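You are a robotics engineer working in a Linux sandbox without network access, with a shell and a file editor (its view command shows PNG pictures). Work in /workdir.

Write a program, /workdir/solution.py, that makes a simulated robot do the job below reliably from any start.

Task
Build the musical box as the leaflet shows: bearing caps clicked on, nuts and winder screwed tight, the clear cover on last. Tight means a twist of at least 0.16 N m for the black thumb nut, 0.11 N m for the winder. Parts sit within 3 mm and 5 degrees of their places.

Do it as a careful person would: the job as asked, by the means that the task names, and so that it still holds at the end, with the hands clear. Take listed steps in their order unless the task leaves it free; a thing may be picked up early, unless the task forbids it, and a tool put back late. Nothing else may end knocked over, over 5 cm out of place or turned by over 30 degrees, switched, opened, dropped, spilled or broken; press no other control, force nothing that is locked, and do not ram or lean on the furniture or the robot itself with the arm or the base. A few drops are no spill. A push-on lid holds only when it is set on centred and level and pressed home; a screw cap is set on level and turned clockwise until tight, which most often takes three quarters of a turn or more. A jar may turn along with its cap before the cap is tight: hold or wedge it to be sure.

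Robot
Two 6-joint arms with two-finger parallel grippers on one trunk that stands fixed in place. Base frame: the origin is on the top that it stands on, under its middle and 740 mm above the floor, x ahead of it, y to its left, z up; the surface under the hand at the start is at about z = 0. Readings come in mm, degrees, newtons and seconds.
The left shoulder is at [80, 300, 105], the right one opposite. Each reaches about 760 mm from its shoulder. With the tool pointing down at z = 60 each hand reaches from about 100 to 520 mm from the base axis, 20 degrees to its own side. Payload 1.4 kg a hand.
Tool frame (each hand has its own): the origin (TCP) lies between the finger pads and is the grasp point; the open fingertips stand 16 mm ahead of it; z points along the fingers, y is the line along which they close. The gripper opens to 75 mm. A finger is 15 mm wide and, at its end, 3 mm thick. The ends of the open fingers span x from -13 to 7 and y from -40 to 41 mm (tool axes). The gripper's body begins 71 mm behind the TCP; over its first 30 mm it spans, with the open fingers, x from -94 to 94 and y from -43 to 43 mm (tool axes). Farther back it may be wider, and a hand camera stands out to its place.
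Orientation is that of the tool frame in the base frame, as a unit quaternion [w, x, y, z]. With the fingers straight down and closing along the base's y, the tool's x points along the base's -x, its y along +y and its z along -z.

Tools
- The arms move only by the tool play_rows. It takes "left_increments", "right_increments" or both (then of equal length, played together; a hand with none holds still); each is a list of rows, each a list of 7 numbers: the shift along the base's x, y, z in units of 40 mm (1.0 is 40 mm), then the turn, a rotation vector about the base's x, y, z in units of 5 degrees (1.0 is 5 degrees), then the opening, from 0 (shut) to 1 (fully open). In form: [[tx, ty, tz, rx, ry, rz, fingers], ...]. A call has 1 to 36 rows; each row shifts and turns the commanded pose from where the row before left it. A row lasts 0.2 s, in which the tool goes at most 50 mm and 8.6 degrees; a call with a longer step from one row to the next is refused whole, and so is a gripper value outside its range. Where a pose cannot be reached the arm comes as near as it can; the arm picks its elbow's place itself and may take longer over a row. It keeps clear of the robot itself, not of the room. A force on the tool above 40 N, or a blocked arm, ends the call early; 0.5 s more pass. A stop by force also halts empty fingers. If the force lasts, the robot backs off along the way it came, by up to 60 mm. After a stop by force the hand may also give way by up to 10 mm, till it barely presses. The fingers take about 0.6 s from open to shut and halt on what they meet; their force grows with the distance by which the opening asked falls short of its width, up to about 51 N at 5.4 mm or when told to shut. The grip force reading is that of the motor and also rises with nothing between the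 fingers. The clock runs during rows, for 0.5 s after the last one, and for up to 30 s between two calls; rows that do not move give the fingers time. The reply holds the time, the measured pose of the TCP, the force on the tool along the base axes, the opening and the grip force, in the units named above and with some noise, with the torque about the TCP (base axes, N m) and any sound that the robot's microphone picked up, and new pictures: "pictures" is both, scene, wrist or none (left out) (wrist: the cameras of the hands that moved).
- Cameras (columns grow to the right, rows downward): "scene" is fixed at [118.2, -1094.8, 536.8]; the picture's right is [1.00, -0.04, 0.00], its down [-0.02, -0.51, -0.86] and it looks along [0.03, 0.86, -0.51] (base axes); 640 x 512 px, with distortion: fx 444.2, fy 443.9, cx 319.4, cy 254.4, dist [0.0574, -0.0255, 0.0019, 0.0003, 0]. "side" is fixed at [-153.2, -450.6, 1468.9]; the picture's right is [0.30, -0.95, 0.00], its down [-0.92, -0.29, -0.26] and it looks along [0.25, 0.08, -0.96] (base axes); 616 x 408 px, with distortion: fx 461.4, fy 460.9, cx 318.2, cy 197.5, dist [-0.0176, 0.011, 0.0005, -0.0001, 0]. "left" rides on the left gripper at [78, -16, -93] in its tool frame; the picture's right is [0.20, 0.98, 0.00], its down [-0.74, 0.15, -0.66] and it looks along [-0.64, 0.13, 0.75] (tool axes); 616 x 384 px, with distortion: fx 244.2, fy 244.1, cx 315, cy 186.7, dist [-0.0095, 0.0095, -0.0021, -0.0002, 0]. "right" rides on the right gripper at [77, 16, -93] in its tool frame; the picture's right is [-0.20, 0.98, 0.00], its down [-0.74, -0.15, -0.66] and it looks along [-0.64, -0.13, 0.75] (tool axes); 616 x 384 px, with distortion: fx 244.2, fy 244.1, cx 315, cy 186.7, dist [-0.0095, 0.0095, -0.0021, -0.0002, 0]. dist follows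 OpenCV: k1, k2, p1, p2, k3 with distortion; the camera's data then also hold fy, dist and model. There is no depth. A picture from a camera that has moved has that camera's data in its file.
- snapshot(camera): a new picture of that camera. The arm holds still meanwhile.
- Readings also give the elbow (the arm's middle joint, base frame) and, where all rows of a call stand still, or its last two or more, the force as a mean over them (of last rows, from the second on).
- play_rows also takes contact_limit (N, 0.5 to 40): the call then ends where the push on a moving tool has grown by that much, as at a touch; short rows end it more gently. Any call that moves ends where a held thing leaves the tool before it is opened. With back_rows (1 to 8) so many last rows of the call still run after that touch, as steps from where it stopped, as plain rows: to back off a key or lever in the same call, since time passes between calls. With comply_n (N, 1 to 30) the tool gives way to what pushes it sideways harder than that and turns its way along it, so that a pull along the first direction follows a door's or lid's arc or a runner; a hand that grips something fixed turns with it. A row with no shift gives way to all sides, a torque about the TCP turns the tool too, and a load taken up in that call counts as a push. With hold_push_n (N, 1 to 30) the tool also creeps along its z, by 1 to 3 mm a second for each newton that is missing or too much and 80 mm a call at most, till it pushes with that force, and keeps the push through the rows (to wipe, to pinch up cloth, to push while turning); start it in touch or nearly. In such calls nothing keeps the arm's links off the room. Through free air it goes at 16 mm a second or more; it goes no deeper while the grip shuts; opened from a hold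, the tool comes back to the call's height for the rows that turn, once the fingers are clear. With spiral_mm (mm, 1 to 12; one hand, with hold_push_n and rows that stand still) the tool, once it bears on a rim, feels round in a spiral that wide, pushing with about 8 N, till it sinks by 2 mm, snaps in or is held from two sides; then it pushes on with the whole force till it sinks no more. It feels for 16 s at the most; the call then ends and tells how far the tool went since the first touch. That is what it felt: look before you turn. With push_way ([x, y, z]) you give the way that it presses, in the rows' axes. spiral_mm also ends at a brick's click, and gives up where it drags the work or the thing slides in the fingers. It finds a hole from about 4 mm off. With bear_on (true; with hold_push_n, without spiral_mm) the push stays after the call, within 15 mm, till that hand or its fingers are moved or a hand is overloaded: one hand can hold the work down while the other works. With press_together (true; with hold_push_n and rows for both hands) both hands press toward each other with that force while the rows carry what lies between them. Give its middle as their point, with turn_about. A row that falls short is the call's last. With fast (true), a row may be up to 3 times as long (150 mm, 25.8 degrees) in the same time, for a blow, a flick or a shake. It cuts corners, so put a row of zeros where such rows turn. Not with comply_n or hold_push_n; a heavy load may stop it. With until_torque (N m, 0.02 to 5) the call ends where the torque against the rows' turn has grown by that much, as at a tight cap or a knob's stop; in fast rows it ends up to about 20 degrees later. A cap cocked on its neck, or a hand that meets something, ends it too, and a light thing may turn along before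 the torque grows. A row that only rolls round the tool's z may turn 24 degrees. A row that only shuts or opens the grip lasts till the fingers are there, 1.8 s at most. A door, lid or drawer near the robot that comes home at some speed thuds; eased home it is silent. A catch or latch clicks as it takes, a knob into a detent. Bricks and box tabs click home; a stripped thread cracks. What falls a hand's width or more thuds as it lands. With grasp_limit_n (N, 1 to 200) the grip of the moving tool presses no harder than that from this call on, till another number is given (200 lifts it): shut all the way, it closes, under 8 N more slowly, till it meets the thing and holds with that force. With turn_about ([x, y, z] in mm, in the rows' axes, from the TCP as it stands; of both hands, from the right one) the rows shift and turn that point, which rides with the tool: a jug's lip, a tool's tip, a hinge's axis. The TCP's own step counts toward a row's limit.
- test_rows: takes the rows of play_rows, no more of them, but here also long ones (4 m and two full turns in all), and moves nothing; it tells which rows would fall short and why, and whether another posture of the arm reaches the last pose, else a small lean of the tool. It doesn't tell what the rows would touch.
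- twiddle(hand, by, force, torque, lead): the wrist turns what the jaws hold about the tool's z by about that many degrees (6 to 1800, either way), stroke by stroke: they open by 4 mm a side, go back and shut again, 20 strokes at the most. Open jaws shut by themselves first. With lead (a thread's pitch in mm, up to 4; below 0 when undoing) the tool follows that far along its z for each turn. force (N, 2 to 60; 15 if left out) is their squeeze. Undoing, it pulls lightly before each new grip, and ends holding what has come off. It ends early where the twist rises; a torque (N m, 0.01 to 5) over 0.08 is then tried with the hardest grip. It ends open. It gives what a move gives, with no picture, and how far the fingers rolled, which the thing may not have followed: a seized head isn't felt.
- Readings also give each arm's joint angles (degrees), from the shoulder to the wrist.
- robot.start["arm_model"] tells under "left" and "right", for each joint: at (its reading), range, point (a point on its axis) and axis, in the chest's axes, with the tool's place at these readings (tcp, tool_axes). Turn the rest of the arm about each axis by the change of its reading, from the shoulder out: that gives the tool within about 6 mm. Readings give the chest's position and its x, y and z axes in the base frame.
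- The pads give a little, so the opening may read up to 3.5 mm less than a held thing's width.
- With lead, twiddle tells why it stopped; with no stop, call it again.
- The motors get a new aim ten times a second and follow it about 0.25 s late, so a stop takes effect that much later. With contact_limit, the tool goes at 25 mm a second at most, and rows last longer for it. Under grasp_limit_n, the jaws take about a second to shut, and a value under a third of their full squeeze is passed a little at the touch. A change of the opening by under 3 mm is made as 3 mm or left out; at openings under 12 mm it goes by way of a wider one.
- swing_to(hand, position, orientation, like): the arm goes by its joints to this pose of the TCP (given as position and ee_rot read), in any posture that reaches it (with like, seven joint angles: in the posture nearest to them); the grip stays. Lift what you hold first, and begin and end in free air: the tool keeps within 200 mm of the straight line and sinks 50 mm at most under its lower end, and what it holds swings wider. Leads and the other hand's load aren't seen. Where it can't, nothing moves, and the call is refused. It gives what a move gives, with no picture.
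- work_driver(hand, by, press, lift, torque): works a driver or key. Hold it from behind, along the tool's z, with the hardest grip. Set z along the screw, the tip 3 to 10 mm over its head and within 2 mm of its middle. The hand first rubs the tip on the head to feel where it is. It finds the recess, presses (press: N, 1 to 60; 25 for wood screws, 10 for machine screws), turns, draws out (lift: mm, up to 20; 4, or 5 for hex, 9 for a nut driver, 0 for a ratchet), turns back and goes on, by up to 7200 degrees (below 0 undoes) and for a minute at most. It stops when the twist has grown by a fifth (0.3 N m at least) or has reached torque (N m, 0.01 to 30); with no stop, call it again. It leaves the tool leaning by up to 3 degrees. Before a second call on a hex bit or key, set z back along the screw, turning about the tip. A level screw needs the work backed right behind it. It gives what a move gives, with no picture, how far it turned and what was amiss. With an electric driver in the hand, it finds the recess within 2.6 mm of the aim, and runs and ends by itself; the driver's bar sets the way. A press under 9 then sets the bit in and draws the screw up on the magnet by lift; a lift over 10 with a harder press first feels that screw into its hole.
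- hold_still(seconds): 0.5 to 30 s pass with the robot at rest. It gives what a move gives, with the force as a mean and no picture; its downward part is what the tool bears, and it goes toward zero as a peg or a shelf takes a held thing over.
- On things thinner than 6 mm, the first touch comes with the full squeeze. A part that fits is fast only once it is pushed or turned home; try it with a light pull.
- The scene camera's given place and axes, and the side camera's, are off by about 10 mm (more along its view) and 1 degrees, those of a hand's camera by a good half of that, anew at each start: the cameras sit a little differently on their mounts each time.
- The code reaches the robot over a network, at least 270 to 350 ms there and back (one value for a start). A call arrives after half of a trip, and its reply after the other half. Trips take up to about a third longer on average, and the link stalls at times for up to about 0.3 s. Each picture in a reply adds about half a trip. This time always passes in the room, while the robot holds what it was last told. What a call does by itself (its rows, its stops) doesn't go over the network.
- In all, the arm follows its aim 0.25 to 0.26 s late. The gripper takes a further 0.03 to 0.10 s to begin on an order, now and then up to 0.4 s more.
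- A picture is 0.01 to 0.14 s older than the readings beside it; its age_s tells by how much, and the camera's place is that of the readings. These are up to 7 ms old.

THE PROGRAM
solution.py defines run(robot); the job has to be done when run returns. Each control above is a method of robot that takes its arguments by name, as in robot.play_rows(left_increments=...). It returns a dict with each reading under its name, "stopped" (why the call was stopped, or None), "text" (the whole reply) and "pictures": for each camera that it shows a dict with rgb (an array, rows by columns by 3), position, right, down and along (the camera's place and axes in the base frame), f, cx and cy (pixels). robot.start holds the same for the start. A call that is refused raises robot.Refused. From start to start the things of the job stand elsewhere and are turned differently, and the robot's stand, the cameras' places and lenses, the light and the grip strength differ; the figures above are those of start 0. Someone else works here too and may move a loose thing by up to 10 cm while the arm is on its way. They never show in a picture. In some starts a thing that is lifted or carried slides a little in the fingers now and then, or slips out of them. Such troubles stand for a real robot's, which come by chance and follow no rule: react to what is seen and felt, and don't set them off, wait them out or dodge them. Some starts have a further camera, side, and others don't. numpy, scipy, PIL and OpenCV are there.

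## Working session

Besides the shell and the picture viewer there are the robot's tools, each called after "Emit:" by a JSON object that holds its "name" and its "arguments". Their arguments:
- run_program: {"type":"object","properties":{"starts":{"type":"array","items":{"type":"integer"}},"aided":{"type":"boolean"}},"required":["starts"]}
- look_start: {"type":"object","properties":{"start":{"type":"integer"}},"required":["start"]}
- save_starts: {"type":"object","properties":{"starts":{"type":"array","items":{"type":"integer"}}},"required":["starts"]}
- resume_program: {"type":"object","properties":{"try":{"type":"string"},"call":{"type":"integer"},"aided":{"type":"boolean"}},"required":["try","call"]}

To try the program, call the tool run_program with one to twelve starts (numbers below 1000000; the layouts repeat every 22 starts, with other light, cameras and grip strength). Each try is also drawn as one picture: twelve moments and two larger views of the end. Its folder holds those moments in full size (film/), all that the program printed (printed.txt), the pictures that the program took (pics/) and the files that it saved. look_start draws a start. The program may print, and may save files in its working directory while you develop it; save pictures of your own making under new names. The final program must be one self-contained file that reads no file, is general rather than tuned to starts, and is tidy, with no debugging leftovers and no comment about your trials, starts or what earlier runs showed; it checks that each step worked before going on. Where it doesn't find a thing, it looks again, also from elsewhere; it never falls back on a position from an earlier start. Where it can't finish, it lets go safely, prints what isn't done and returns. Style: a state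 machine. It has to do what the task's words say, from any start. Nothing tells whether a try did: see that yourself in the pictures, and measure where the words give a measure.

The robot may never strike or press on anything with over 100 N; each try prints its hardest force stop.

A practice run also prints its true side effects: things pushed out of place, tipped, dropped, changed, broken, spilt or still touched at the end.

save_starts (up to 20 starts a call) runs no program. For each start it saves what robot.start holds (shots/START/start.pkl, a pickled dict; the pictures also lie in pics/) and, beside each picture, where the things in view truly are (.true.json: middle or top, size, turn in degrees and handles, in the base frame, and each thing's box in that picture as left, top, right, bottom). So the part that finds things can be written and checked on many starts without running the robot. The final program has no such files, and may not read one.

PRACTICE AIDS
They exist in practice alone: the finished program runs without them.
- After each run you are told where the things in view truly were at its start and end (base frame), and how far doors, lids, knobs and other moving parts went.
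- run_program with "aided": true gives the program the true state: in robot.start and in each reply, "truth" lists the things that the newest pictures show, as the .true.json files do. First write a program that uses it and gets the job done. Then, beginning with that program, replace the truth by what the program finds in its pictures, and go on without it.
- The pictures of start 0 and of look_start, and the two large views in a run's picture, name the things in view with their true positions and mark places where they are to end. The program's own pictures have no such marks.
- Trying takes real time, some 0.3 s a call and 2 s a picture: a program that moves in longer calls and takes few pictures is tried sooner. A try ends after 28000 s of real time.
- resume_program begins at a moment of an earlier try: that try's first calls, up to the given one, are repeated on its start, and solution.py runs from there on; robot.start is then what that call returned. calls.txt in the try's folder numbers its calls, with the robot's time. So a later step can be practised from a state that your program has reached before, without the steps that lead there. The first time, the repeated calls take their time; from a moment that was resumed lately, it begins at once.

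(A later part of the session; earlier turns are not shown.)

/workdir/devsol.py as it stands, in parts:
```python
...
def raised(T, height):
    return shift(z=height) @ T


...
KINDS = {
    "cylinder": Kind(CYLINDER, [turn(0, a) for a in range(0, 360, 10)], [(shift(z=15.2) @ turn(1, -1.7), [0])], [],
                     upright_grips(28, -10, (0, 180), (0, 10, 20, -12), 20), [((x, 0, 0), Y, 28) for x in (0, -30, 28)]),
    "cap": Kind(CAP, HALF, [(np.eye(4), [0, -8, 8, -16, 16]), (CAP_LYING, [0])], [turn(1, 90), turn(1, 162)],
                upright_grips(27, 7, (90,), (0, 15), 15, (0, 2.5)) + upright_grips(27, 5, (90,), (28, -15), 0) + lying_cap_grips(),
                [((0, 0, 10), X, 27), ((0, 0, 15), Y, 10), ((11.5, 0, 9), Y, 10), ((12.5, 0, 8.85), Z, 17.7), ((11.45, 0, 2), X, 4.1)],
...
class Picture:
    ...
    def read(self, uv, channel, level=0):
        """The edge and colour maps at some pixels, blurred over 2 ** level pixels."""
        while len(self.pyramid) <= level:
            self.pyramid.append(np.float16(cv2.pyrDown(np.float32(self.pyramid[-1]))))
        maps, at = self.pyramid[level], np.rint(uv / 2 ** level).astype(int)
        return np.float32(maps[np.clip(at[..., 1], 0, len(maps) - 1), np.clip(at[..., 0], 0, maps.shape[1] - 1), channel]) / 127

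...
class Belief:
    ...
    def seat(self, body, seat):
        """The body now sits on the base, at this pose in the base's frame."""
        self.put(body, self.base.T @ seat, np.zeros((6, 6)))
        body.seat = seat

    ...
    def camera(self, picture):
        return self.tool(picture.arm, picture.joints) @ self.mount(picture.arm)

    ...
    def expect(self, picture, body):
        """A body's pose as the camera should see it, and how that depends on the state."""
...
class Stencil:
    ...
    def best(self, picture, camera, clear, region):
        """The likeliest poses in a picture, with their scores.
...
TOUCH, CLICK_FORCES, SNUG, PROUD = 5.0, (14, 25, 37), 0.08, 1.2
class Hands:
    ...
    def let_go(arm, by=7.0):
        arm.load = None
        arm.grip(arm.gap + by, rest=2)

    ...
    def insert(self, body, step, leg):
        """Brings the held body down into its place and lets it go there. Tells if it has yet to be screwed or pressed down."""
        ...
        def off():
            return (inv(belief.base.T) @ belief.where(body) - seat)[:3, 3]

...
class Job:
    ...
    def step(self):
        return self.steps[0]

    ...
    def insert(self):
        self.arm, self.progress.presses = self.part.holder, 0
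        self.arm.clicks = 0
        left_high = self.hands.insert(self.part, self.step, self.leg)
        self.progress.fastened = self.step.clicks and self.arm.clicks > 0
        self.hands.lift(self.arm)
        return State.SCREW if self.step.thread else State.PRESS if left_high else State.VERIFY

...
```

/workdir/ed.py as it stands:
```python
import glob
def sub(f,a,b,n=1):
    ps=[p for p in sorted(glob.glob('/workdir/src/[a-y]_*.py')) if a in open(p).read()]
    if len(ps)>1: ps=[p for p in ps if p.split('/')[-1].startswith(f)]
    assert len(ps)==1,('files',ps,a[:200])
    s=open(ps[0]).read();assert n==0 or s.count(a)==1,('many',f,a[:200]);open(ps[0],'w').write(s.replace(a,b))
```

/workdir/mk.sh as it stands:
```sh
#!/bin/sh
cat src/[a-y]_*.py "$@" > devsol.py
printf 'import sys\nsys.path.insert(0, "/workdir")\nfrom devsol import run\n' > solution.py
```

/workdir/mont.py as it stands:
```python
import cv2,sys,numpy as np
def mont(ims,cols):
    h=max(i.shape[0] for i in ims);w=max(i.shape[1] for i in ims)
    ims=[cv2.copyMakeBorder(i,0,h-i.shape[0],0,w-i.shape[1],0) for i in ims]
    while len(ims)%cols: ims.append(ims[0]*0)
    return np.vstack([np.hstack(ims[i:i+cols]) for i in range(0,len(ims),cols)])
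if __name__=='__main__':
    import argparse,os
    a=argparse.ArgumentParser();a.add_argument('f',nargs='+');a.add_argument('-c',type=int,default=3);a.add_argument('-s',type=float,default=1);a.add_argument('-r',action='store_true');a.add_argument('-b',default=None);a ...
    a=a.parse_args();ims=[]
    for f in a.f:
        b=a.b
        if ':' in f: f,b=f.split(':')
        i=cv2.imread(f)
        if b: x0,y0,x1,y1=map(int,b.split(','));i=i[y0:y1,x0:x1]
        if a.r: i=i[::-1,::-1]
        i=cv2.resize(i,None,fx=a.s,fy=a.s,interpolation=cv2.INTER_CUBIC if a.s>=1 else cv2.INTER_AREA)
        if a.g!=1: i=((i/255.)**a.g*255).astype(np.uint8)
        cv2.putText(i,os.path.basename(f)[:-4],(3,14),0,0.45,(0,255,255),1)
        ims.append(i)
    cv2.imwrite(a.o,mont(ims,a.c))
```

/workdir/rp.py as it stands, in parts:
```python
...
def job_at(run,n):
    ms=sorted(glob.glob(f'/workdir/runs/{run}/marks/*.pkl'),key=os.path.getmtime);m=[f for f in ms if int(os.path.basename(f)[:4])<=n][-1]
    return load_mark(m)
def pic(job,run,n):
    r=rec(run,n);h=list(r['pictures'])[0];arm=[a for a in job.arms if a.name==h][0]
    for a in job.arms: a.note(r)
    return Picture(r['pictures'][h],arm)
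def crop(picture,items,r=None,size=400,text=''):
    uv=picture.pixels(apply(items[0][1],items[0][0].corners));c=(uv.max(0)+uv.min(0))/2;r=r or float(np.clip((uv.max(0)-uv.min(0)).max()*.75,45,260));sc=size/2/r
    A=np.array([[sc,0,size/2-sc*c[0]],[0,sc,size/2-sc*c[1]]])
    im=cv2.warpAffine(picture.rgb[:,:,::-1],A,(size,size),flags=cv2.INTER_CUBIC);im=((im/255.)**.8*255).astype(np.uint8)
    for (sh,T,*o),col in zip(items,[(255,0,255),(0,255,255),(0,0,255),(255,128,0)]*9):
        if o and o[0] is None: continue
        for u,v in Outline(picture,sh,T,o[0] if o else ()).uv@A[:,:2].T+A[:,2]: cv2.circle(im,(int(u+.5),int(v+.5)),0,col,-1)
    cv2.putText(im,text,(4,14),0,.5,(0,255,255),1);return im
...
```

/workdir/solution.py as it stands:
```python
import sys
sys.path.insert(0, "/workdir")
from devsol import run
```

```bash
cd /workdir && PYTHONPATH=/workdir python - <<'E'
from ed import sub
sub('j','''        left_high = off()[2] > PROUD and not step.clicks and (step.thread or KINDS[body.name].presses)
        belief.seat(body, raised(seat, off()[2]) if left_high else seat)
        self.let_go(arm)
        return left_high
''','''        belief.seat(body, raised(seat, max(0, off()[2])) if step.thread or step.catches else seat)
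        self.let_go(arm)
''')
sub('j','''lets it go there. Tells if it has yet to be screwed or pressed down."""''','''lets it go there."""''')
sub('k','''        left_high = self.hands.insert(''','''        self.hands.insert(''')
sub('k','''State.PRESS if left_high else''','''State.PRESS if self.step.catches else''')
sub('c','''    axis is the one that the part may turn about in its seat; beside is how far along y from the seat it goes in best."""

    def __init__(self, name, seat, entry, drop=0.0, over=None, axis=None, beside=0.0, clicks=False, thread=None):
        self.name, self.seat, self.entry, self.drop, self.clicks, self.thread = name, seat, entry, drop, clicks, thread
        self.over, self.axis, self.beside = over or entry + 15, axis, beside
''','''    axis is the one that the part may turn about in its seat; beside is how far along y from the seat it goes in best;
    catches tells that it can hang on the studs a little above its seat."""

    def __init__(self, name, seat, entry, drop=0.0, over=None, axis=None, beside=0.0, clicks=False, catches=False, thread=None):
        self.name, self.seat, self.entry, self.drop, self.over = name, seat, entry, drop, over or entry + 15
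        self.axis, self.beside, self.clicks, self.catches, self.thread = axis, beside, clicks, catches, thread
''')
sub('c','''BLOCK_TOP), 20.7, 16),''','''BLOCK_TOP), 20.7, 16, catches=True),''')
sub('c','''58.3), 14.7, 3),''','''58.3), 14.7, 3, catches=True),''')
E
./mk.sh devhook.py
cat > dev.json <<'E'
{"resume":{"34":"022_start34/marks/0239_press.pkl","32":"021_start32/marks/0159_press.pkl"},"patch":"job.steps=job.steps[:1]"}
E
cp runs/022_start34/marks/0239_verify.pkl runs/022_start34/marks/0239_press.pkl; ls runs/021_start32/marks | sed -n 20,50p | tr '\n' ' '; tail -8 runs/022_start34/calls.txt | cut -c1-150
```

```text
0083_locate.pkl 0083_next_step.pkl 0083_plan.pkl 0083_verify.pkl 0085_grasp.pkl 0092_plan.pkl 0094_set_down.pkl 0099_recover.pkl 0100_locate.pkl 0100_search.pkl 0108_plan.pkl 0109_grasp.pkl 0116_insert.pkl 0116_plan.pkl 0129_grasp.pkl 0129_locate.pkl 0129_next_step.pkl 0129_plan.pkl 0129_verify.pkl 0135_insert.pkl 0135_plan.pkl 0144_grasp.pkl 0144_locate.pkl 0144_next_step.pkl 0144_plan.pkl 0144_verify.pkl 0149_insert.pkl 0149_plan.pkl 0159_grasp.pkl 0159_locate.pkl 0159_next_step.pkl 235 555.8 s play_rows
236 558.3 s play_rows
237 560.3 s play_rows
238 561.5 s play_rows
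239 563.1 s play_rows
240 565.7 s play_rows
241 566.2 s test_rows
242 570.8 s play_rows
```

```bash
cd /workdir && rm runs/022_start34/marks/0239_press.pkl; cat > dev.json <<'E'
{"resume":{"34":"022_start34/marks/0230_insert.pkl","32":"021_start32/marks/0149_insert.pkl"},"patch":"job.steps=job.steps[:1]"}
E
```

```text
(no output)
```

Emit:
{"name": "resume_program", "arguments": {"try": "022_start34", "call": 230}}

```text
start 34: the program ran to its end; ended at 718 s after 78 calls; force stops 1, the hardest at 41 N; side effects: none; picture: runs/024_start34/film.png
truly, at the start (base frame, mm): pinned cylinder middle [216.0, -91.0, 20.0], turned -85.0 degrees; steel comb middle [421.0, -87.0, 17.0], turned -77.0 degrees; copper clamp bar middle [480.0, -73.0, 16.0], turned -77.0 degrees; spring barrel middle [108.0, -46.0, 11.0], turned 178.0 degrees; governor wheel middle [369.0, -187.0, 9.0], turned -28.0 degrees; air brake middle [96.0, -146.0, 12.0], turned -178.0 degrees; clear cover middle [442.0, 155.0, 50.0], turned -91.0 degrees; bearing cap middle [314.0, -105.0, 5.0], turned -178.0 degrees; bearing cap middle [320.0, -33.0, 5.0], turned 29.0 degrees; black thumb nut middle [349.0, -267.0, 7.0], turned 43.0 degrees; black thumb nut middle [416.0, -311.0, 7.0], turned -64.0 degrees; winder middle [161.0, -293.0, 6.0], turned -132.0 degrees; key block middle [412.0, 438.0, 29.0], turned -90.0 degrees; key block middle [255.0, 438.0, 29.0], turned -90.0 degrees; musical box base middle [275.0, 140.0, 37.0], turned -90.0 degrees; comb rest middle [440.0, -83.0, 7.0], turned -77.0 degrees
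truly, at the end (base frame, mm): pinned cylinder middle [298.0, 136.0, 58.0], turned -90.0 degrees; steel comb middle [254.0, 134.0, 56.0], turned -90.0 degrees; copper clamp bar middle [239.0, 134.0, 63.0], turned 90.0 degrees; spring barrel middle [108.0, -46.0, 11.0], turned 178.0 degrees; governor wheel middle [369.0, -187.0, 9.0], turned -28.0 degrees; air brake middle [96.0, -146.0, 12.0], turned -178.0 degrees; clear cover middle [442.0, 155.0, 50.0], turned -91.0 degrees; bearing cap middle [297.0, 73.0, 64.0], turned -89.0 degrees; black thumb nut middle [349.0, -267.0, 7.0], turned 43.0 degrees; black thumb nut middle [416.0, -311.0, 7.0], turned -64.0 degrees; winder middle [161.0, -293.0, 6.0], turned -132.0 degrees; key block middle [255.0, 438.0, 29.0], turned -90.0 degrees; black piano key middle [190.0, 585.0, 15.0], turned -180.0 degrees; black piano key middle [232.0, 585.0, 15.0], turned -180.0 degrees; black piano key middle [274.0, 585.0, 15.0], turned -180.0 degrees; black piano key middle [316.0, 585.0, 15.0], turned -180.0 degrees
setback at call 235 insert bar it slipped out of the fingers
The musical box is built.
```

Emit:
{"name": "resume_program", "arguments": {"try": "021_start32", "call": 149}}

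```text
start 32: the program ran to its end; ended at 429 s after 25 calls; force stops 0; side effects: none; picture: runs/025_start32/film.png
truly, at the start (base frame, mm): pinned cylinder middle [88.0, -112.0, 20.0], turned -88.0 degrees; steel comb middle [375.0, -150.0, 17.0], turned -90.0 degrees; copper clamp bar middle [436.0, -150.0, 16.0], turned -90.0 degrees; spring barrel middle [247.0, -197.0, 11.0], turned -47.0 degrees; governor wheel middle [397.0, -313.0, 9.0], turned -94.0 degrees; air brake middle [229.0, -85.0, 12.0], turned -150.0 degrees; clear cover middle [437.0, 92.0, 50.0], turned -89.0 degrees; bearing cap middle [160.0, -75.0, 5.0], turned -69.0 degrees; bearing cap middle [305.0, -295.0, 5.0], turned -65.0 degrees; black thumb nut middle [438.0, -67.0, 7.0], turned -155.0 degrees; black thumb nut middle [368.0, -370.0, 7.0], turned 76.0 degrees; winder middle [249.0, -270.0, 6.0], turned -49.0 degrees; key block middle [412.0, 388.0, 29.0], turned -90.0 degrees; comb rest middle [395.0, -150.0, 7.0], turned -90.0 degrees; key block middle [255.0, 388.0, 29.0], turned -90.0 degrees; black piano key middle [358.0, 535.0, 15.0], turned -180.0 degrees
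truly, at the end (base frame, mm): pinned cylinder middle [297.0, 86.0, 58.0], turned -90.0 degrees; steel comb middle [254.0, 85.0, 56.0], turned -90.0 degrees; copper clamp bar middle [239.0, 84.0, 61.0], turned -90.0 degrees; spring barrel middle [247.0, -197.0, 11.0], turned -47.0 degrees; governor wheel middle [397.0, -313.0, 9.0], turned -94.0 degrees; air brake middle [229.0, -85.0, 12.0], turned -150.0 degrees; clear cover middle [437.0, 92.0, 50.0], turned -89.0 degrees; bearing cap middle [297.0, 151.0, 64.0], turned 90.0 degrees; bearing cap middle [297.0, 22.0, 64.0], turned -91.0 degrees; black thumb nut middle [438.0, -67.0, 7.0], turned -155.0 degrees; black thumb nut middle [368.0, -370.0, 7.0], turned 76.0 degrees; winder middle [249.0, -270.0, 6.0], turned -49.0 degrees; black piano key middle [190.0, 535.0, 15.0], turned -180.0 degrees; black piano key middle [232.0, 535.0, 15.0], turned -180.0 degrees; key block middle [255.0, 388.0, 29.0], turned -90.0 degrees; black piano key middle [274.0, 535.0, 15.0], turned -180.0 degrees
The musical box is built.
```

```bash
cd /workdir && grep -v "meas\|wide\|spot" runs/024_start34/log.txt | cut -c1-230 | head -130
```

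```text
== INSERT bar  [call 230, setbacks 1, cpu 2, rss 132]
#235 t552 l n6 [87.4 10.5 58.9 -3.5 -3.2 12.4] pictu=wrist -> p [235.6, 125.4, 109.6] F [1.0, 0.7, 1.1] M [0.0, -0.01, -0.02] gap 0.0 46.6  stops so far: 1, the hardest at 41 N
!! SETBACK it slipped out of the fingers @ play < follow < move < travel < insert < insert
== RECOVER bar  [call 235, setbacks 2, cpu 3, rss 132]
#236 t554 l n5 [ 0.1  0.7 30.   0.  -0.   0. ]  -> p [235.5, 126.6, 139.3] F [0.6, 0.1, -0.7] M [0.03, 0.01, 0.02] gap 0.0 46.6  stops so far: 1, the hardest at 41 N
== LOCATE bar  [call 236, setbacks 2, cpu 3, rss 132]
== SEARCH bar  [call 236, setbacks 2, cpu 3, rss 132]
#238 t557 l n6 [-14.2  19.8  33.6  -6.1  -1.1  39.4] pictu=wrist -> p [220.7, 146.7, 172.0] F [-0.9, -1.2, 0.7] M [-0.02, -0.01, -0.01] gap 0.0 46.5  stops so far: 1, the hardest at 41 N
#240 t562 l n10 [-65.9 -37.9 -14.8  -8.2 -19.5  59.4] pictu=wrist -> p [153.6, 108.7, 158.2] F [-0.1, -0.8, 0.9] M [0.01, 0.02, 0.02] gap 0.0 46.2  stops so far: 1, the hardest at 41 N
#242 t566 l n9 [ 24.   41.8 -63.3   7.9  19.1 -59.3] pictu=wrist -> p [178.3, 149.0, 96.6] F [0.4, 1.0, -0.6] M [0.02, -0.02, 0.04] gap 0.0 45.9  stops so far: 1, the hardest at 41 N
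#245 t572 l n15 [ -3.4  10.   -2.3 -17.5  -1.3  97.6] pictu=wrist -> p [175.3, 160.5, 93.1] F [0.8, -0.4, -0.6] M [-0.02, 0.03, -0.01] gap 0.0 45.6  stops so far: 1, the hardest at 41 N
#250 t583 l n30 [ -21.7  -17.     4.6   35.3   18.2 -194.9] pictu=wrist -> p [155.2, 144.6, 98.1] F [1.0, 0.4, 0.3] M [-0.01, 0.0, -0.02] gap 0.0 45.4  stops so far: 1, the hardest at 41 N
    SEEK True 16 guesses 5 s
        0.66 True [149.61 157.     2.  ] up [0. 0. 1.]
        0.66 True [149.56 157.03   2.  ] up [0. 0. 1.]
        0.34 False [158.98 171.27   2.48] up [-0.06 -0.01  1.  ]
        0.30 False [161.88 175.69   2.64] up [0.08 0.01 1.  ]
== PLAN bar  [call 250, setbacks 2, cpu 14, rss 208]
   leg GRASP left 0 last part at [149.61 157.     0.  ] cpu 0.0
== GRASP bar  [call 250, setbacks 2, cpu 14, rss 208]
#252 t590 l n5 [  0.2   1.  -47.5   9.6  -9.8  26.2] pictu=wrist -> p [153.1, 144.3, 51.0] F [1.3, -0.6, 0.4] M [0.03, 0.03, 0.0] gap 31.2 0.0  stops so far: 1, the hardest at 41 N
#253 t592 l n3 [  2.4   0.5 -21.5   0.4  -0.2  -0.2] pictu=wrist -> p [154.5, 145.4, 27.6] F [0.1, 0.1, 0.1] M [-0.02, 0.01, 0.06] gap 31.2 0.0  stops so far: 1, the hardest at 41 N
#254 t594 l n2 [ 1.3 -0.4  0.7 -0.4 -0.1 -0.1] conta=15.0 -> p [156.8, 144.3, 28.5] F [-0.2, -0.1, -0.6] M [-0.01, -0.01, 0.0] gap 31.2 0.1  stops so far: 1, the hardest at 41 N
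#255 t595 l n5 [ -1.1   0.3 -15.3  -0.1  -0.1  -0.2] conta=5.0 pictu=wrist -> p [156.5, 144.8, 19.7] F [0.3, -0.3, 0.5] M [0.06, -0.02, -0.01] gap 31.2 0.2 STOP row 5 (left hand): the force on the tool changed by as much as was as
    feel [138.03 170.82  -0.62] 0
#256 t597 l n2 [-0.7  0.3  0.2 -0.2  0.  -0.1] conta=5.0 -> p [156.5, 144.9, 19.9] F [0.7, 0.4, 0.2] M [-0.01, 0.01, 0.01] gap 31.2 0.0  stops so far: 1, the hardest at 41 N
#257 t598 l n1 [0. 0. 0. 0. 0. 0.]  -> p [156.2, 146.0, 20.3] F [0.8, -0.9, 0.9] M [0.02, 0.05, 0.0] gap 16.7 60.1  stops so far: 1, the hardest at 41 N
#258 t600 l n4 [ 0.3  0.7 30.2 -0.  -0.   0. ] pictu=wrist -> p [157.2, 145.6, 49.9] F [-0.6, 0.1, -0.3] M [-0.03, 0.0, -0.02] gap 16.7 60.7  stops so far: 1, the hardest at 41 N
== PLAN bar  [call 258, setbacks 2, cpu 15, rss 208]
   leg INSERT left * last part at [150.79 156.42  29.59] cpu 0.0
== INSERT bar  [call 258, setbacks 2, cpu 15, rss 208]
#262 t606 l n7 [ 78.  -20.1  57.9   0.5   1.3  34.2] pictu=wrist -> p [233.2, 126.4, 110.1] F [0.7, -0.5, 0.1] M [-0.01, -0.05, 0.0] gap 16.7 59.6  stops so far: 1, the hardest at 41 N
      off [-1.94  1.03 31.96] tilt 0.1
#263 t607 l n2 [ 2.   0.1 -3.   0.   0.6  0.1] conta=15.0 -> p [235.2, 126.5, 107.5] F [-0.7, 0.8, -0.2] M [0.03, -0.01, -0.03] gap 16.7 60.2  stops so far: 1, the hardest at 41 N
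      off [-0.01  0.01 29.05] tilt 0.1
#264 t609 l n3 [ 0.  -0.2 -9.4  0.   0.1 -0.4] conta=8.0 pictu=wrist -> p [235.9, 126.4, 96.3] F [0.0, -1.1, 0.0] M [-0.01, 0.0, -0.01] gap 16.7 60.2  stops so far: 1, the hardest at 41 N
      off [ 0.65  0.18 17.91] tilt 0.2
#265 t610 l n2 [-0.7 -0.3  0.1  0.   0.2 -0. ] conta=15.0 -> p [235.4, 126.2, 96.1] F [0.6, -1.0, -0.9] M [0.01, -0.02, -0.01] gap 16.7 59.9  stops so far: 1, the hardest at 41 N
      off [ 0.3   0.06 17.4 ] tilt 0.1
#266 t612 l n5 [-0.3 -0.2 -7.7  0.   0.2  0.1] conta=6.0 -> p [235.0, 124.2, 88.6] F [1.0, 0.3, -0.6] M [-0.01, 0.0, 0.03] gap 16.7 60.5  stops so far: 1, the hardest at 41 N
      off [-0.2  -1.79  9.94] tilt 0.3
#267 t614 l n7 [ -0.1  -0.3 -13.    0.    0.   -0. ] conta=6.0 -> p [235.4, 124.7, 79.6] F [-0.1, -0.2, -0.6] M [0.01, 0.0, 0.01] gap 16.7 59.6 STOP row 6 (left hand): the force on the tool changed by as much as was asked; the c s
      off [ 0.19 -1.12  0.98] tilt 0.3
#268 t616 l n2 [0. 0. 0. 0. 0. 0.]  -> p [234.8, 124.7, 79.8] F [-0.7, -0.2, -0.2] M [0.01, -0.01, 0.01] gap 23.9 0.0  stops so far: 1, the hardest at 41 N
#269 t617 l n4 [ 0.1  0.7 30.1  0.  -0.   0. ] pictu=wrist -> p [234.9, 124.4, 110.3] F [0.3, -1.3, -0.3] M [0.03, 0.01, 0.03] gap 23.9 0.0  stops so far: 1, the hardest at 41 N
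== PRESS bar  [call 269, setbacks 2, cpu 18, rss 208]
#271 t621 l n13 [ 4.6  2.6  0.9 -2.2  0.9 90.3] pictu=wrist -> p [238.8, 127.6, 112.2] F [0.3, 0.0, -0.1] M [-0.03, 0.03, 0.02] gap 13.7 0.1  stops so far: 1, the hardest at 41 N
#272 t623 l n3 [  0.4  -0.9 -22.3   0.    0.1   0.3]  -> p [238.8, 127.2, 90.3] F [0.1, -0.2, 0.1] M [0.0, 0.0, 0.01] gap 13.7 0.1  stops so far: 1, the hardest at 41 N
#273 t625 l n9 [  0.5  -0.8 -14.4   0.1   0.1  -0. ] conta=5.0 -> p [239.7, 126.3, 82.9] F [0.4, -0.7, 2.2] M [0.0, 0.02, -0.02] gap 13.7 0.0 STOP row 7 (left hand): the force on the tool changed by as much as was asked; the c sto
#274 t634 l n36 [-0.  0.  0.  0.  0.  0.] hold_=8 push_=[0, 0, -1] -> p [239.2, 126.3, 82.3] F [1.6, -0.8, 9.5] M [0.02, 0.01, -0.02] gap 13.7 0.0  stops so far: 1, the hardest at 41 N
#275 t635 l n4 [ 0.   0.6 30.1  0.  -0.   0. ] pictu=wrist -> p [238.4, 125.0, 107.9] F [0.0, 0.5, -0.3] M [0.02, 0.03, 0.0] gap 13.7 0.1  stops so far: 1, the hardest at 41 N
== VERIFY bar  [call 275, setbacks 2, cpu 19, rss 208]
    insp [ 0.28 -0.65  2.27 -0.13  1.6  -0.18] [(0.8, np.float64(0.85), 0.86)]
#277 t640 l n13 [ -2.5   0.7  42.5 -11.9 -14.5 -89.4] pictu=wrist -> p [238.3, 128.2, 150.8] F [-1.8, 0.7, -1.3] M [0.0, 0.0, 0.0] gap 13.7 0.1  stops so far: 1, the hardest at 41 N
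    insp [ 0.5  -0.9   2.28  0.5   0.86  0.15] [(0.79, np.float64(0.86), 0.85), (0.81, np.float64(0.85), 0.92)]
#279 t643 l n8 [-22.5  15.6   0.9 -21.1  -8.6  48.4] pictu=wrist -> p [214.2, 143.4, 151.6] F [-0.4, -0.4, 0.3] M [0.01, -0.01, -0.01] gap 13.7 0.1  stops so far: 1, the hardest at 41 N
    insp [ 0.49 -0.88  1.9   0.29  1.66  0.11] [(0.81, np.float64(0.85), 0.86), (0.81, np.float64(0.85), 0.92), (0.69, np.float64(0.82), 0.91)]
    JUDGE PRESS [ 0.49 -0.88  1.9 ] misfit [1.   1.9  1.69]
== PRESS bar  [call 279, setbacks 2, cpu 21, rss 208]
#281 t647 l n8 [ 25.7 -16.5 -40.5  12.6  34.8  37.7] pictu=wrist -> p [241.2, 126.9, 112.4] F [-0.7, -0.2, 0.2] M [0.03, 0.0, -0.01] gap 13.7 0.1  stops so far: 1, the hardest at 41 N
#282 t649 l n3 [ -2.1  -0.3 -21.2  -0.3   0.5   0.1]  -> p [239.0, 125.3, 92.1] F [-0.7, 0.4, -0.5] M [0.03, 0.0, -0.02] gap 13.7 0.0  stops so far: 1, the hardest at 41 N
#283 t650 l n2 [ 0.1  1.3 -1.9  0.1 -0.2  0. ] conta=15.0 -> p [238.6, 126.8, 89.1] F [0.3, -0.8, -0.4] M [0.0, -0.01, 0.01] gap 13.7 0.1  stops so far: 1, the hardest at 41 N
#284 t652 l n8 [  0.5  -0.5 -13.3  -0.   -0.4  -0.1] conta=5.0 -> p [239.3, 126.8, 83.0] F [0.2, 0.0, -0.5] M [0.0, 0.02, -0.02] gap 13.7 0.1 STOP row 6 (left hand): the force on the tool changed by as much as was asked; the c sto
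#285 t660 l n36 [-0.  0.  0.  0.  0.  0.] hold_=8 push_=[0, 0, -1] -> p [238.8, 126.3, 82.5] F [1.8, -0.1, 10.9] M [0.04, -0.01, -0.01] gap 13.7 0.1  stops so far: 1, the hardest at 41 N
#286 t662 l n4 [ 0.   0.6 30.1  0.  -0.   0. ] pictu=wrist -> p [239.8, 126.9, 107.5] F [-0.4, 0.0, -0.8] M [-0.02, 0.01, 0.01] gap 13.7 0.1  stops so far: 1, the hardest at 41 N
== VERIFY bar  [call 286, setbacks 2, cpu 21, rss 208]
    insp [ 0.05 -0.59  2.44 -0.14  1.59 -0.08] [(0.83, np.float64(0.85), 0.87)]
#288 t666 l n13 [ -3.2  -1.5  43.  -11.7 -14.3 -89.3] pictu=wrist -> p [235.7, 126.1, 152.1] F [1.0, -0.9, -0.1] M [-0.01, -0.02, 0.0] gap 13.7 0.1  stops so far: 1, the hardest at 41 N
    insp [ 0.18 -0.85  2.44  0.6   1.26  0.31] [(0.82, np.float64(0.87), 0.85), (0.81, np.float64(0.85), 0.91)]
#290 t670 l n8 [-19.9  17.3  -0.3 -21.2  -8.5  48.3] pictu=wrist -> p [214.6, 143.1, 150.7] F [0.5, -0.4, 0.5] M [0.0, -0.01, 0.0] gap 13.7 0.1  stops so far: 1, the hardest at 41 N
    insp [ 0.19 -0.89  2.01  0.47  1.78  0.3 ] [(0.83, np.float64(0.85), 0.87), (0.81, np.float64(0.85), 0.92), (0.68, np.float64(0.82), 0.93)]
#292 t675 l n16 [   5.4  -24.2   -1.9   42.7    1.2 -104.1] pictu=wrist -> p [222.3, 118.9, 149.7] F [-0.5, -0.4, 0.1] M [0.04, -0.03, 0.02] gap 13.7 0.0  stops so far: 1, the hardest at 41 N
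    insp [-0.03 -0.58  2.35  0.1   1.84  0.03] [(0.83, np.float64(0.85), 0.86), (0.8, np.float64(0.85), 0.9), (0.7, np.float64(0.82), 0.92), (0.82, np.float64(0.85), 0.88)]
    JUDGE PRESS [-0.03 -0.58  2.35] misfit [0.58 2.35 1.84]
== PRESS bar  [call 292, setbacks 2, cpu 24, rss 208]
#294 t681 l n20 [ 17.2   8.6 -38.6   4.4   4.6 149.8] pictu=wrist -> p [237.6, 127.5, 111.9] F [1.1, -0.6, 0.1] M [0.0, 0.01, 0.0] gap 13.7 0.1  stops so far: 1, the hardest at 41 N
#295 t683 l n3 [  1.5  -1.1 -20.1   0.2  -0.1   0.7]  -> p [238.2, 126.4, 92.9] F [-0.3, -0.3, 0.9] M [0.01, 0.0, 0.01] gap 13.7 0.1  stops so far: 1, the hardest at 41 N
#296 t684 l n2 [ 0.9 -0.1 -2.1 -0.1 -0.1  0.1] conta=15.0 -> p [240.0, 125.4, 89.8] F [0.5, 0.0, 0.4] M [-0.02, 0.03, 0.0] gap 13.7 0.2  stops so far: 1, the hardest at 41 N
#297 t686 l n2 [-0.8  0.9  1.  -0.1 -0.1 -0.1] conta=15.0 -> p [239.4, 125.9, 89.3] F [0.2, -0.4, 0.0] M [-0.01, -0.02, -0.02] gap 13.7 0.0  stops so far: 1, the hardest at 41 N
#298 t688 l n8 [ -0.3   0.2 -13.3   0.1   0.2  -0.1] conta=5.0 -> p [238.7, 126.8, 82.9] F [-0.1, -0.4, 2.1] M [0.02, 0.01, 0.01] gap 13.7 0.1 STOP row 6 (left hand): the force on the tool changed by as much as was asked; the c st
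#299 t696 l n36 [-0.  0.  0.  0.  0.  0.] hold_=8 push_=[0, 0, -1] -> p [238.4, 126.5, 82.3] F [1.4, -0.6, 9.3] M [0.11, 0.02, -0.02] gap 13.7 0.0  stops so far: 1, the hardest at 41 N
#300 t697 l n4 [ 0.   0.5 30.1  0.  -0.   0. ] pictu=wrist -> p [239.2, 126.4, 109.2] F [-0.6, 0.2, -0.5] M [-0.06, -0.02, -0.02] gap 13.7 0.0  stops so far: 1, the hardest at 41 N
== VERIFY bar  [call 300, setbacks 2, cpu 24, rss 208]
    insp [ 0.05 -0.81  2.35  0.31  1.84  0.23] [(0.84, np.float64(0.87), 0.86)]
#302 t702 l n13 [ -3.1  -1.3  41.5 -11.4 -14.5 -89.3] pictu=wrist -> p [237.9, 125.6, 150.1] F [0.2, -1.3, -0.7] M [0.02, -0.02, -0.01] gap 13.7 0.1  stops so far: 1, the hardest at 41 N
    insp [ 0.13 -0.93  2.37  0.42  1.45  0.2 ] [(0.84, np.float64(0.87), 0.86), (0.81, np.float64(0.85), 0.9)]
#304 t705 l n8 [-22.3  17.6   1.9 -21.   -8.6  48.3] pictu=wrist -> p [214.0, 143.8, 152.3] F [0.4, 0.6, -0.9] M [0.01, 0.02, -0.01] gap 13.7 0.1  stops so far: 1, the hardest at 41 N
    insp [ 0.13 -0.97  1.97  0.33  1.98  0.17] [(0.84, np.float64(0.87), 0.86), (0.8, np.float64(0.85), 0.89), (0.69, np.float64(0.82), 0.93)]
#306 t710 l n16 [   5.9  -25.    -3.4   42.9    1.5 -104.2] pictu=wrist -> p [219.3, 119.5, 149.3] F [-0.4, 1.5, -0.5] M [0.01, -0.03, -0.01] gap 13.7 0.0  stops so far: 1, the hardest at 41 N
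    insp [-0.15 -0.78  2.34  0.18  2.26  0.06] [(0.83, np.float64(0.86), 0.85), (0.8, np.float64(0.85), 0.9), (0.71, np.float64(0.82), 0.93), (0.82, np.float64(0.85), 0.9)]
    JUDGE NEXT_STEP [-0.15 -0.78  2.34] misfit [0.79 2.34 2.27]
== NEXT_STEP   [call 306, setbacks 2, cpu 27, rss 208]
== FINISH   [call 306, setbacks 0, cpu 27, rss 208]
#308 t718 l n26 [-44.6 344.3  20.7   0.8   2.3 202.7]  -> p [174.8, 462.0, 168.7] F [-0.2, 0.8, -0.3] M [0.02, 0.01, 0.03] gap 13.7 0.0  stops so far: 1, the hardest at 41 N
```

```bash
cd /workdir && grep -v "meas\|wide\|spot" runs/025_start32/log.txt | cut -c1-200 | tail -32
```

```text
#153 t384 r n2 [ 3.9 -0.4 -1.9  0.1  0.1  0.1] conta=15.0 -> p [237.7, 95.8, 113.1] F [-0.4, 0.3, -1.5] M [-0.03, -0.03, -0.01] gap 16.7 53.2  
      off [-0.39 -0.53 29.52] tilt 0.3
#154 t386 r n3 [ 0.4  0.8 -9.8  0.3  0.1  0.4] conta=8.0 pictu=wrist -> p [240.6, 96.3, 104.0] F [-0.4, 0.3, -0.1] M [0.02, 0.0, -0.03] gap 16.7 53.0  
      off [ 2.53 -0.34 20.42] tilt 0.4
#155 t388 r n2 [-2.5  0.2 -2.7  0.   0.3 -0. ] conta=15.0 -> p [238.1, 96.2, 100.7] F [-0.9, -1.2, -0.6] M [0.0, 0.02, 0.0] gap 16.7 52.6  
      off [ 0.1  -0.44 17.14] tilt 0.2
#156 t389 r n2 [-0.1  0.3  0.6  0.2  0.1 -0.3] conta=15.0 -> p [239.1, 96.2, 100.7] F [0.3, 0.3, 0.5] M [0.01, 0.01, -0.02] gap 16.7 52.7  
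      off [ 1.07 -0.31 17.08] tilt 0.3
#157 t390 r n2 [-1.1  0.4  0.6 -0.3  0.1 -0.3] conta=15.0 -> p [238.0, 97.2, 101.9] F [-2.1, -0.6, -0.2] M [-0.01, -0.03, 0.0] gap 16.7 52.7  
      off [-0.02  0.73 18.25] tilt 0.3
#158 t392 r n6 [-0.  -0.4 -8.6 -0.3  0.1  0.1] conta=6.0 -> p [237.3, 97.1, 92.2] F [0.9, 1.2, 0.7] M [-0.05, -0.02, 0.0] gap 16.7 53.0  
      off [-0.75  0.22  8.64] tilt 0.3
#159 t395 r n6 [ -0.1   0.3 -11.6   0.    0.    0. ] conta=6.0 -> p [237.6, 97.1, 84.6] F [0.4, -1.0, 0.0] M [0.05, 0.01, 0.01] gap 16.7 53.0 STOP row 6 (right hand): the force on the tool changed by 
      off [-0.34 -0.01  0.98] tilt 0.2
#160 t396 r n2 [0. 0. 0. 0. 0. 0.]  -> p [237.7, 97.1, 84.7] F [0.3, 0.7, 0.9] M [-0.01, -0.01, 0.0] gap 23.9 0.1  
#161 t397 r n3 [ 0.3 -0.8 29.9 -0.  -0.  -0. ] pictu=wrist -> p [236.2, 95.4, 114.5] F [-1.1, -1.4, -0.5] M [-0.01, 0.02, -0.02] gap 23.9 0.2  
== PRESS bar  [call 161, setbacks 0, cpu 4, rss 158]
#163 t403 r n19 [ -61.5 -559.2   55.5   -2.3    6.3 -148.7]  -> p [178.6, -465.9, 170.1] F [0.6, -0.1, -1.0] M [-0.03, -0.01, 0.02] gap 23.9 0.0  
#165 t406 l n11 [  64.3 -378.   -58.2   -3.     2.7  -36.9] pictu=wrist -> p [239.8, 81.6, 106.7] F [-0.1, 0.2, -1.5] M [0.0, 0.02, 0.01] gap 13.9 0.1  
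#166 t408 l n3 [ -0.4   2.5 -17.7   0.2  -0.1   0.1]  -> p [238.6, 85.4, 90.1] F [0.2, -0.3, 0.0] M [0.01, -0.01, -0.01] gap 13.9 0.0  
#167 t410 l n2 [ 0.8 -1.3 -2.1 -0.1 -0.1 -0. ] conta=15.0 -> p [240.0, 84.7, 88.7] F [-1.4, 1.6, 0.2] M [0.0, 0.02, 0.02] gap 13.9 0.0  
#168 t411 l n2 [-0.6 -0.6 -0.7 -0.1 -0.1 -0. ] conta=15.0 -> p [239.4, 84.9, 87.3] F [0.9, -0.9, 0.3] M [0.02, -0.02, -0.03] gap 13.9 0.0  
#169 t413 l n8 [ -0.2  -0.8 -12.2   0.1   0.2  -0. ] conta=5.0 -> p [239.8, 84.7, 80.5] F [-0.4, -0.1, 1.3] M [0.03, 0.03, 0.0] gap 13.9 0.1 STOP row 8 (left hand): the force on the tool changed by as
#170 t422 l n36 [-0.  0.  0.  0.  0.  0.] hold_=8 push_=[0, 0, -1] -> p [239.0, 84.4, 79.8] F [2.5, 0.9, 11.8] M [0.12, 0.02, -0.03] gap 13.9 0.0  
#171 t423 l n3 [ 0.3  0.2 30.  -0.  -0.   0. ] pictu=wrist -> p [239.4, 84.4, 105.8] F [0.5, -0.5, -1.2] M [-0.01, -0.02, 0.05] gap 13.9 0.0  
== VERIFY bar  [call 171, setbacks 0, cpu 5, rss 159]
    insp [ 0.28 -0.7   0.18  0.03  0.85 -0.56] [(0.83, np.float64(0.63), 0.83)]
    JUDGE NEXT_STEP [ 0.28 -0.7   0.18] misfit [0.75 0.18 1.02]
== NEXT_STEP   [call 171, setbacks 0, cpu 5, rss 160]
== FINISH   [call 171, setbacks 0, cpu 5, rss 160]
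#172 t426 l n5 [ 0.3  0.2 30.   0.  -0.   0. ]  -> p [240.4, 83.5, 135.6] F [0.4, 1.2, -0.4] M [-0.03, 0.02, -0.01] gap 13.9 0.1  
#174 t429 l n10 [-65.7 380.3  34.4   3.2  -2.5  37.1]  -> p [179.7, 464.8, 168.5] F [-0.5, -1.4, -0.3] M [0.01, 0.01, 0.05] gap 13.9 0.0  
```

```bash
cd /workdir && cat rp.py && ls runs/024_start34/rec | tail -30 | tr '\n' ' '
```

```text
# replay helpers: exec(open('rp.py').read())
import glob,os,pickle,sys
_src=''.join(open(f).read() for f in sorted(glob.glob('/workdir/src/[a-y]_*.py')))+open('/workdir/devhook.py').read()
import types
devsol=types.ModuleType('devsol');sys.modules['devsol']=devsol;exec(compile(_src,'devsol','exec'),devsol.__dict__)
globals().update({k:v for k,v in devsol.__dict__.items() if not k.startswith('__')})
devsol.log=lambda *a:print(*a) if VERB[0] else None
devsol.show=lambda *a,**k:None
VERB=[False]
def rec(run,n):
    name,k,r=pickle.load(open(f'/workdir/runs/{run}/rec/{n:04d}.pkl','rb'))
    r['pictures']={h:{**p,'rgb':cv2.imdecode(p['rgb'],1)} for h,p in r['pictures'].items()};return r
def job_at(run,n):
    ms=sorted(glob.glob(f'/workdir/runs/{run}/marks/*.pkl'),key=os.path.getmtime);m=[f for f in ms if int(os.path.basename(f)[:4])<=n][-1]
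    return load_mark(m)
def pic(job,run,n):
    r=rec(run,n);h=list(r['pictures'])[0];arm=[a for a in job.arms if a.name==h][0]
    for a in job.arms: a.note(r)
    return Picture(r['pictures'][h],arm)
def crop(picture,items,r=None,size=400,text=''):
    uv=picture.pixels(apply(items[0][1],items[0][0].corners));c=(uv.max(0)+uv.min(0))/2;r=r or float(np.clip((uv.max(0)-uv.min(0)).max()*.75,45,260));sc=size/2/r
    A=np.array([[sc,0,size/2-sc*c[0]],[0,sc,size/2-sc*c[1]]])
    im=cv2.warpAffine(picture.rgb[:,:,::-1],A,(size,size),flags=cv2.INTER_CUBIC);im=((im/255.)**.8*255).astype(np.uint8)
    for (sh,T,*o),col in zip(items,[(255,0,255),(0,255,255),(0,0,255),(255,128,0)]*9):
        if o and o[0] is None: continue
        for u,v in Outline(picture,sh,T,o[0] if o else ()).uv@A[:,:2].T+A[:,2]: cv2.circle(im,(int(u+.5),int(v+.5)),0,col,-1)
    cv2.putText(im,text,(4,14),0,.5,(0,255,255),1);return im
from mont import mont
class Stop(BaseException): pass
class Replay:
    """Feeds recorded replies; raises Stop after the picture of call `until` was used."""
    Refused=type('Refused',(Exception,),{})
    def __init__(s,run,n,until): s.run,s.n,s.until=run,n,until
    def test_rows(s,**k): return {'text':''}
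    def play_rows(s,**k):
        if s.n>=s.until: raise Stop
        s.n+=1
        while not os.path.exists(f'/workdir/runs/{s.run}/rec/{s.n:04d}.pkl'): s.n+=1
        devsol.DEV['calls']=s.n;return rec(s.run,s.n)
def replay(run,frm,until):
    ms=sorted(glob.glob(f'/workdir/runs/{run}/marks/*.pkl'),key=os.path.getmtime);m=[f for f in ms if int(os.path.basename(f)[:4])<=frm][-1]
    job=load_mark(m);name=os.path.basename(m)[:-4];n=int(name[:4]);R=Replay(run,n,until);devsol.mark=lambda *a:None
    k=n
    while k>0 and not os.path.exists(f'/workdir/runs/{run}/rec/{k:04d}.pkl'): k-=1
    for a in job.arms:
        a.robot=R
        if k: a.note(rec(run,k))
    try: job.run(State[name[5:].upper()])
    except Stop: pass
    return job
def overlay(p,B,sc=2,only=None):
    im=cv2.resize(p.rgb[:,:,::-1],None,fx=sc,fy=sc,interpolation=cv2.INTER_CUBIC);im=((im/255.)**.8*255).astype(np.uint8)
    for b in B.bodies:
        if b.T is not None and b.name!='leaflet' and (only is None or b.name in only):
            T,H=B.expect(p,b)
            for u,v in (Outline(p,b.shape,T,B.blockers(p,b)).uv+.5)*sc: cv2.circle(im,(int(u),int(v)),0,(255,0,255) if b is B.base else (0,0,255) if b.holder else (255,255,0),-1)
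    return im
def zoom(p,B,box,sc=6,only=None):
    x0,y0,x1,y1=box
    im=cv2.resize(p.rgb[y0:y1,x0:x1,::-1],None,fx=sc,fy=sc,interpolation=cv2.INTER_CUBIC);im=((im/255.)**.8*255).astype(np.uint8)
    for b in B.bodies:
        if b.T is not None and b.name!='leaflet' and (only is None or b.name in only):
            T,H=B.expect(p,b)
            for u,v in (Outline(p,b.shape,T,B.blockers(p,b)).uv+.5-(x0,y0))*sc: cv2.circle(im,(int(u),int(v)),1,(255,0,255) if b is B.base else (0,255,0) if b.holder else (255,255,0),-1)
    return im
0267.pkl 0268.pkl 0269.pkl 0271.pkl 0272.pkl 0273.pkl 0274.pkl 0275.pkl 0277.pkl 0279.pkl 0281.pkl 0282.pkl 0283.pkl 0284.pkl 0285.pkl 0286.pkl 0288.pkl 0290.pkl 0292.pkl 0294.pkl 0295.pkl 0296.pkl 0297.pkl 0298.pkl 0299.pkl 0300.pkl 0302.pkl 0304.pkl 0306.pkl 0308.pkl 
```

```bash
cd /workdir && cat mont.py; cat > t1.py <<'E'
exec(open('rp.py').read())
ims=[]
for run,ns in (('024_start34',(275,277,279,292)),('025_start32',(165,171))):
    for n in ns:
        job=job_at(run,n);p=pic(job,run,n);B=job.belief;bar=[b for b in B.bodies if b.name=='bar'][0]
        T=inv(B.camera(p))@B.base.T@STEPS[4].seat
        T=B.expect(p,B.base)[0]@STEPS[4].seat
        ims.append(crop(p,[(BAR,T,None)],size=520,text=f'{run} {n}'))
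cv2.imwrite('v/a.png',np.vstack([np.hstack(ims[:3]),np.hstack(ims[3:])]))
E
python t1.py
```

```text
import cv2,sys,numpy as np
def mont(ims,cols):
    h=max(i.shape[0] for i in ims);w=max(i.shape[1] for i in ims)
    ims=[cv2.copyMakeBorder(i,0,h-i.shape[0],0,w-i.shape[1],0) for i in ims]
    while len(ims)%cols: ims.append(ims[0]*0)
    return np.vstack([np.hstack(ims[i:i+cols]) for i in range(0,len(ims),cols)])
if __name__=='__main__':
    import argparse,os
    a=argparse.ArgumentParser();a.add_argument('f',nargs='+');a.add_argument('-c',type=int,default=3);a.add_argument('-s',type=float,default=1);a.add_argument('-r',action='store_true');a.add_argument('-b',default=None);a.add_argument('-o',default='v/a.png');a.add_argument('-g',type=float,default=1)
    a=a.parse_args();ims=[]
    for f in a.f:
        b=a.b
        if ':' in f: f,b=f.split(':')
        i=cv2.imread(f)
        if b: x0,y0,x1,y1=map(int,b.split(','));i=i[y0:y1,x0:x1]
        if a.r: i=i[::-1,::-1]
        i=cv2.resize(i,None,fx=a.s,fy=a.s,interpolation=cv2.INTER_CUBIC if a.s>=1 else cv2.INTER_AREA)
        if a.g!=1: i=((i/255.)**a.g*255).astype(np.uint8)
        cv2.putText(i,os.path.basename(f)[:-4],(3,14),0,0.45,(0,255,255),1)
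        ims.append(i)
    cv2.imwrite(a.o,mont(ims,a.c))Traceback (most recent call last):
  File "/workdir/t1.py", line 5, in <module>
    job=job_at(run,n);p=pic(job,run,n);B=job.belief;bar=[b for b in B.bodies if b.name=='bar'][0]
                                                        ~~~~~~~~~~~~~~~~~~~~~~~~~~~~~~~~~~~~~~^^^
IndexError: list index out of range
```

View /workdir/v/a.png

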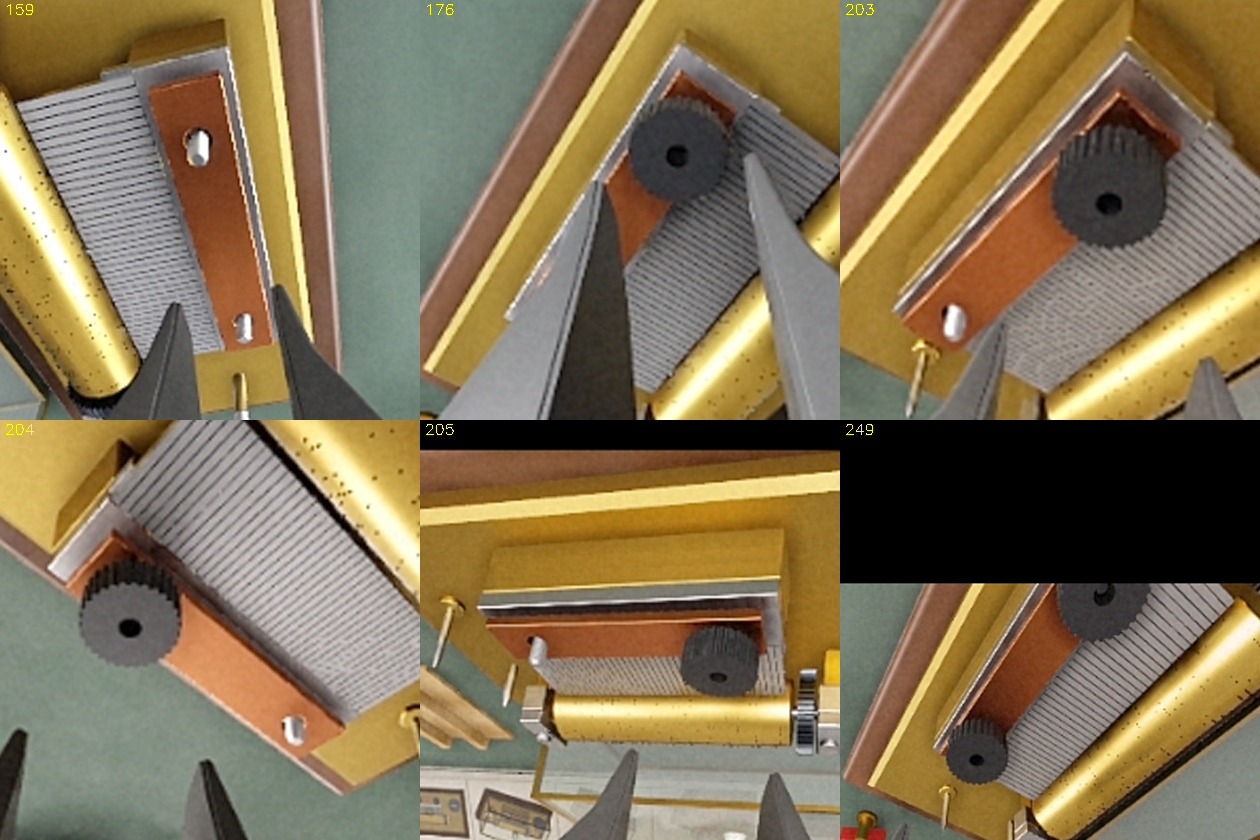

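```bash
cd /workdir && sed -i "s/;bar=\[b for b in B.bodies if b.name=='bar'\]\[0\]//" t1.py && python t1.py
```

```text
(no output)
```

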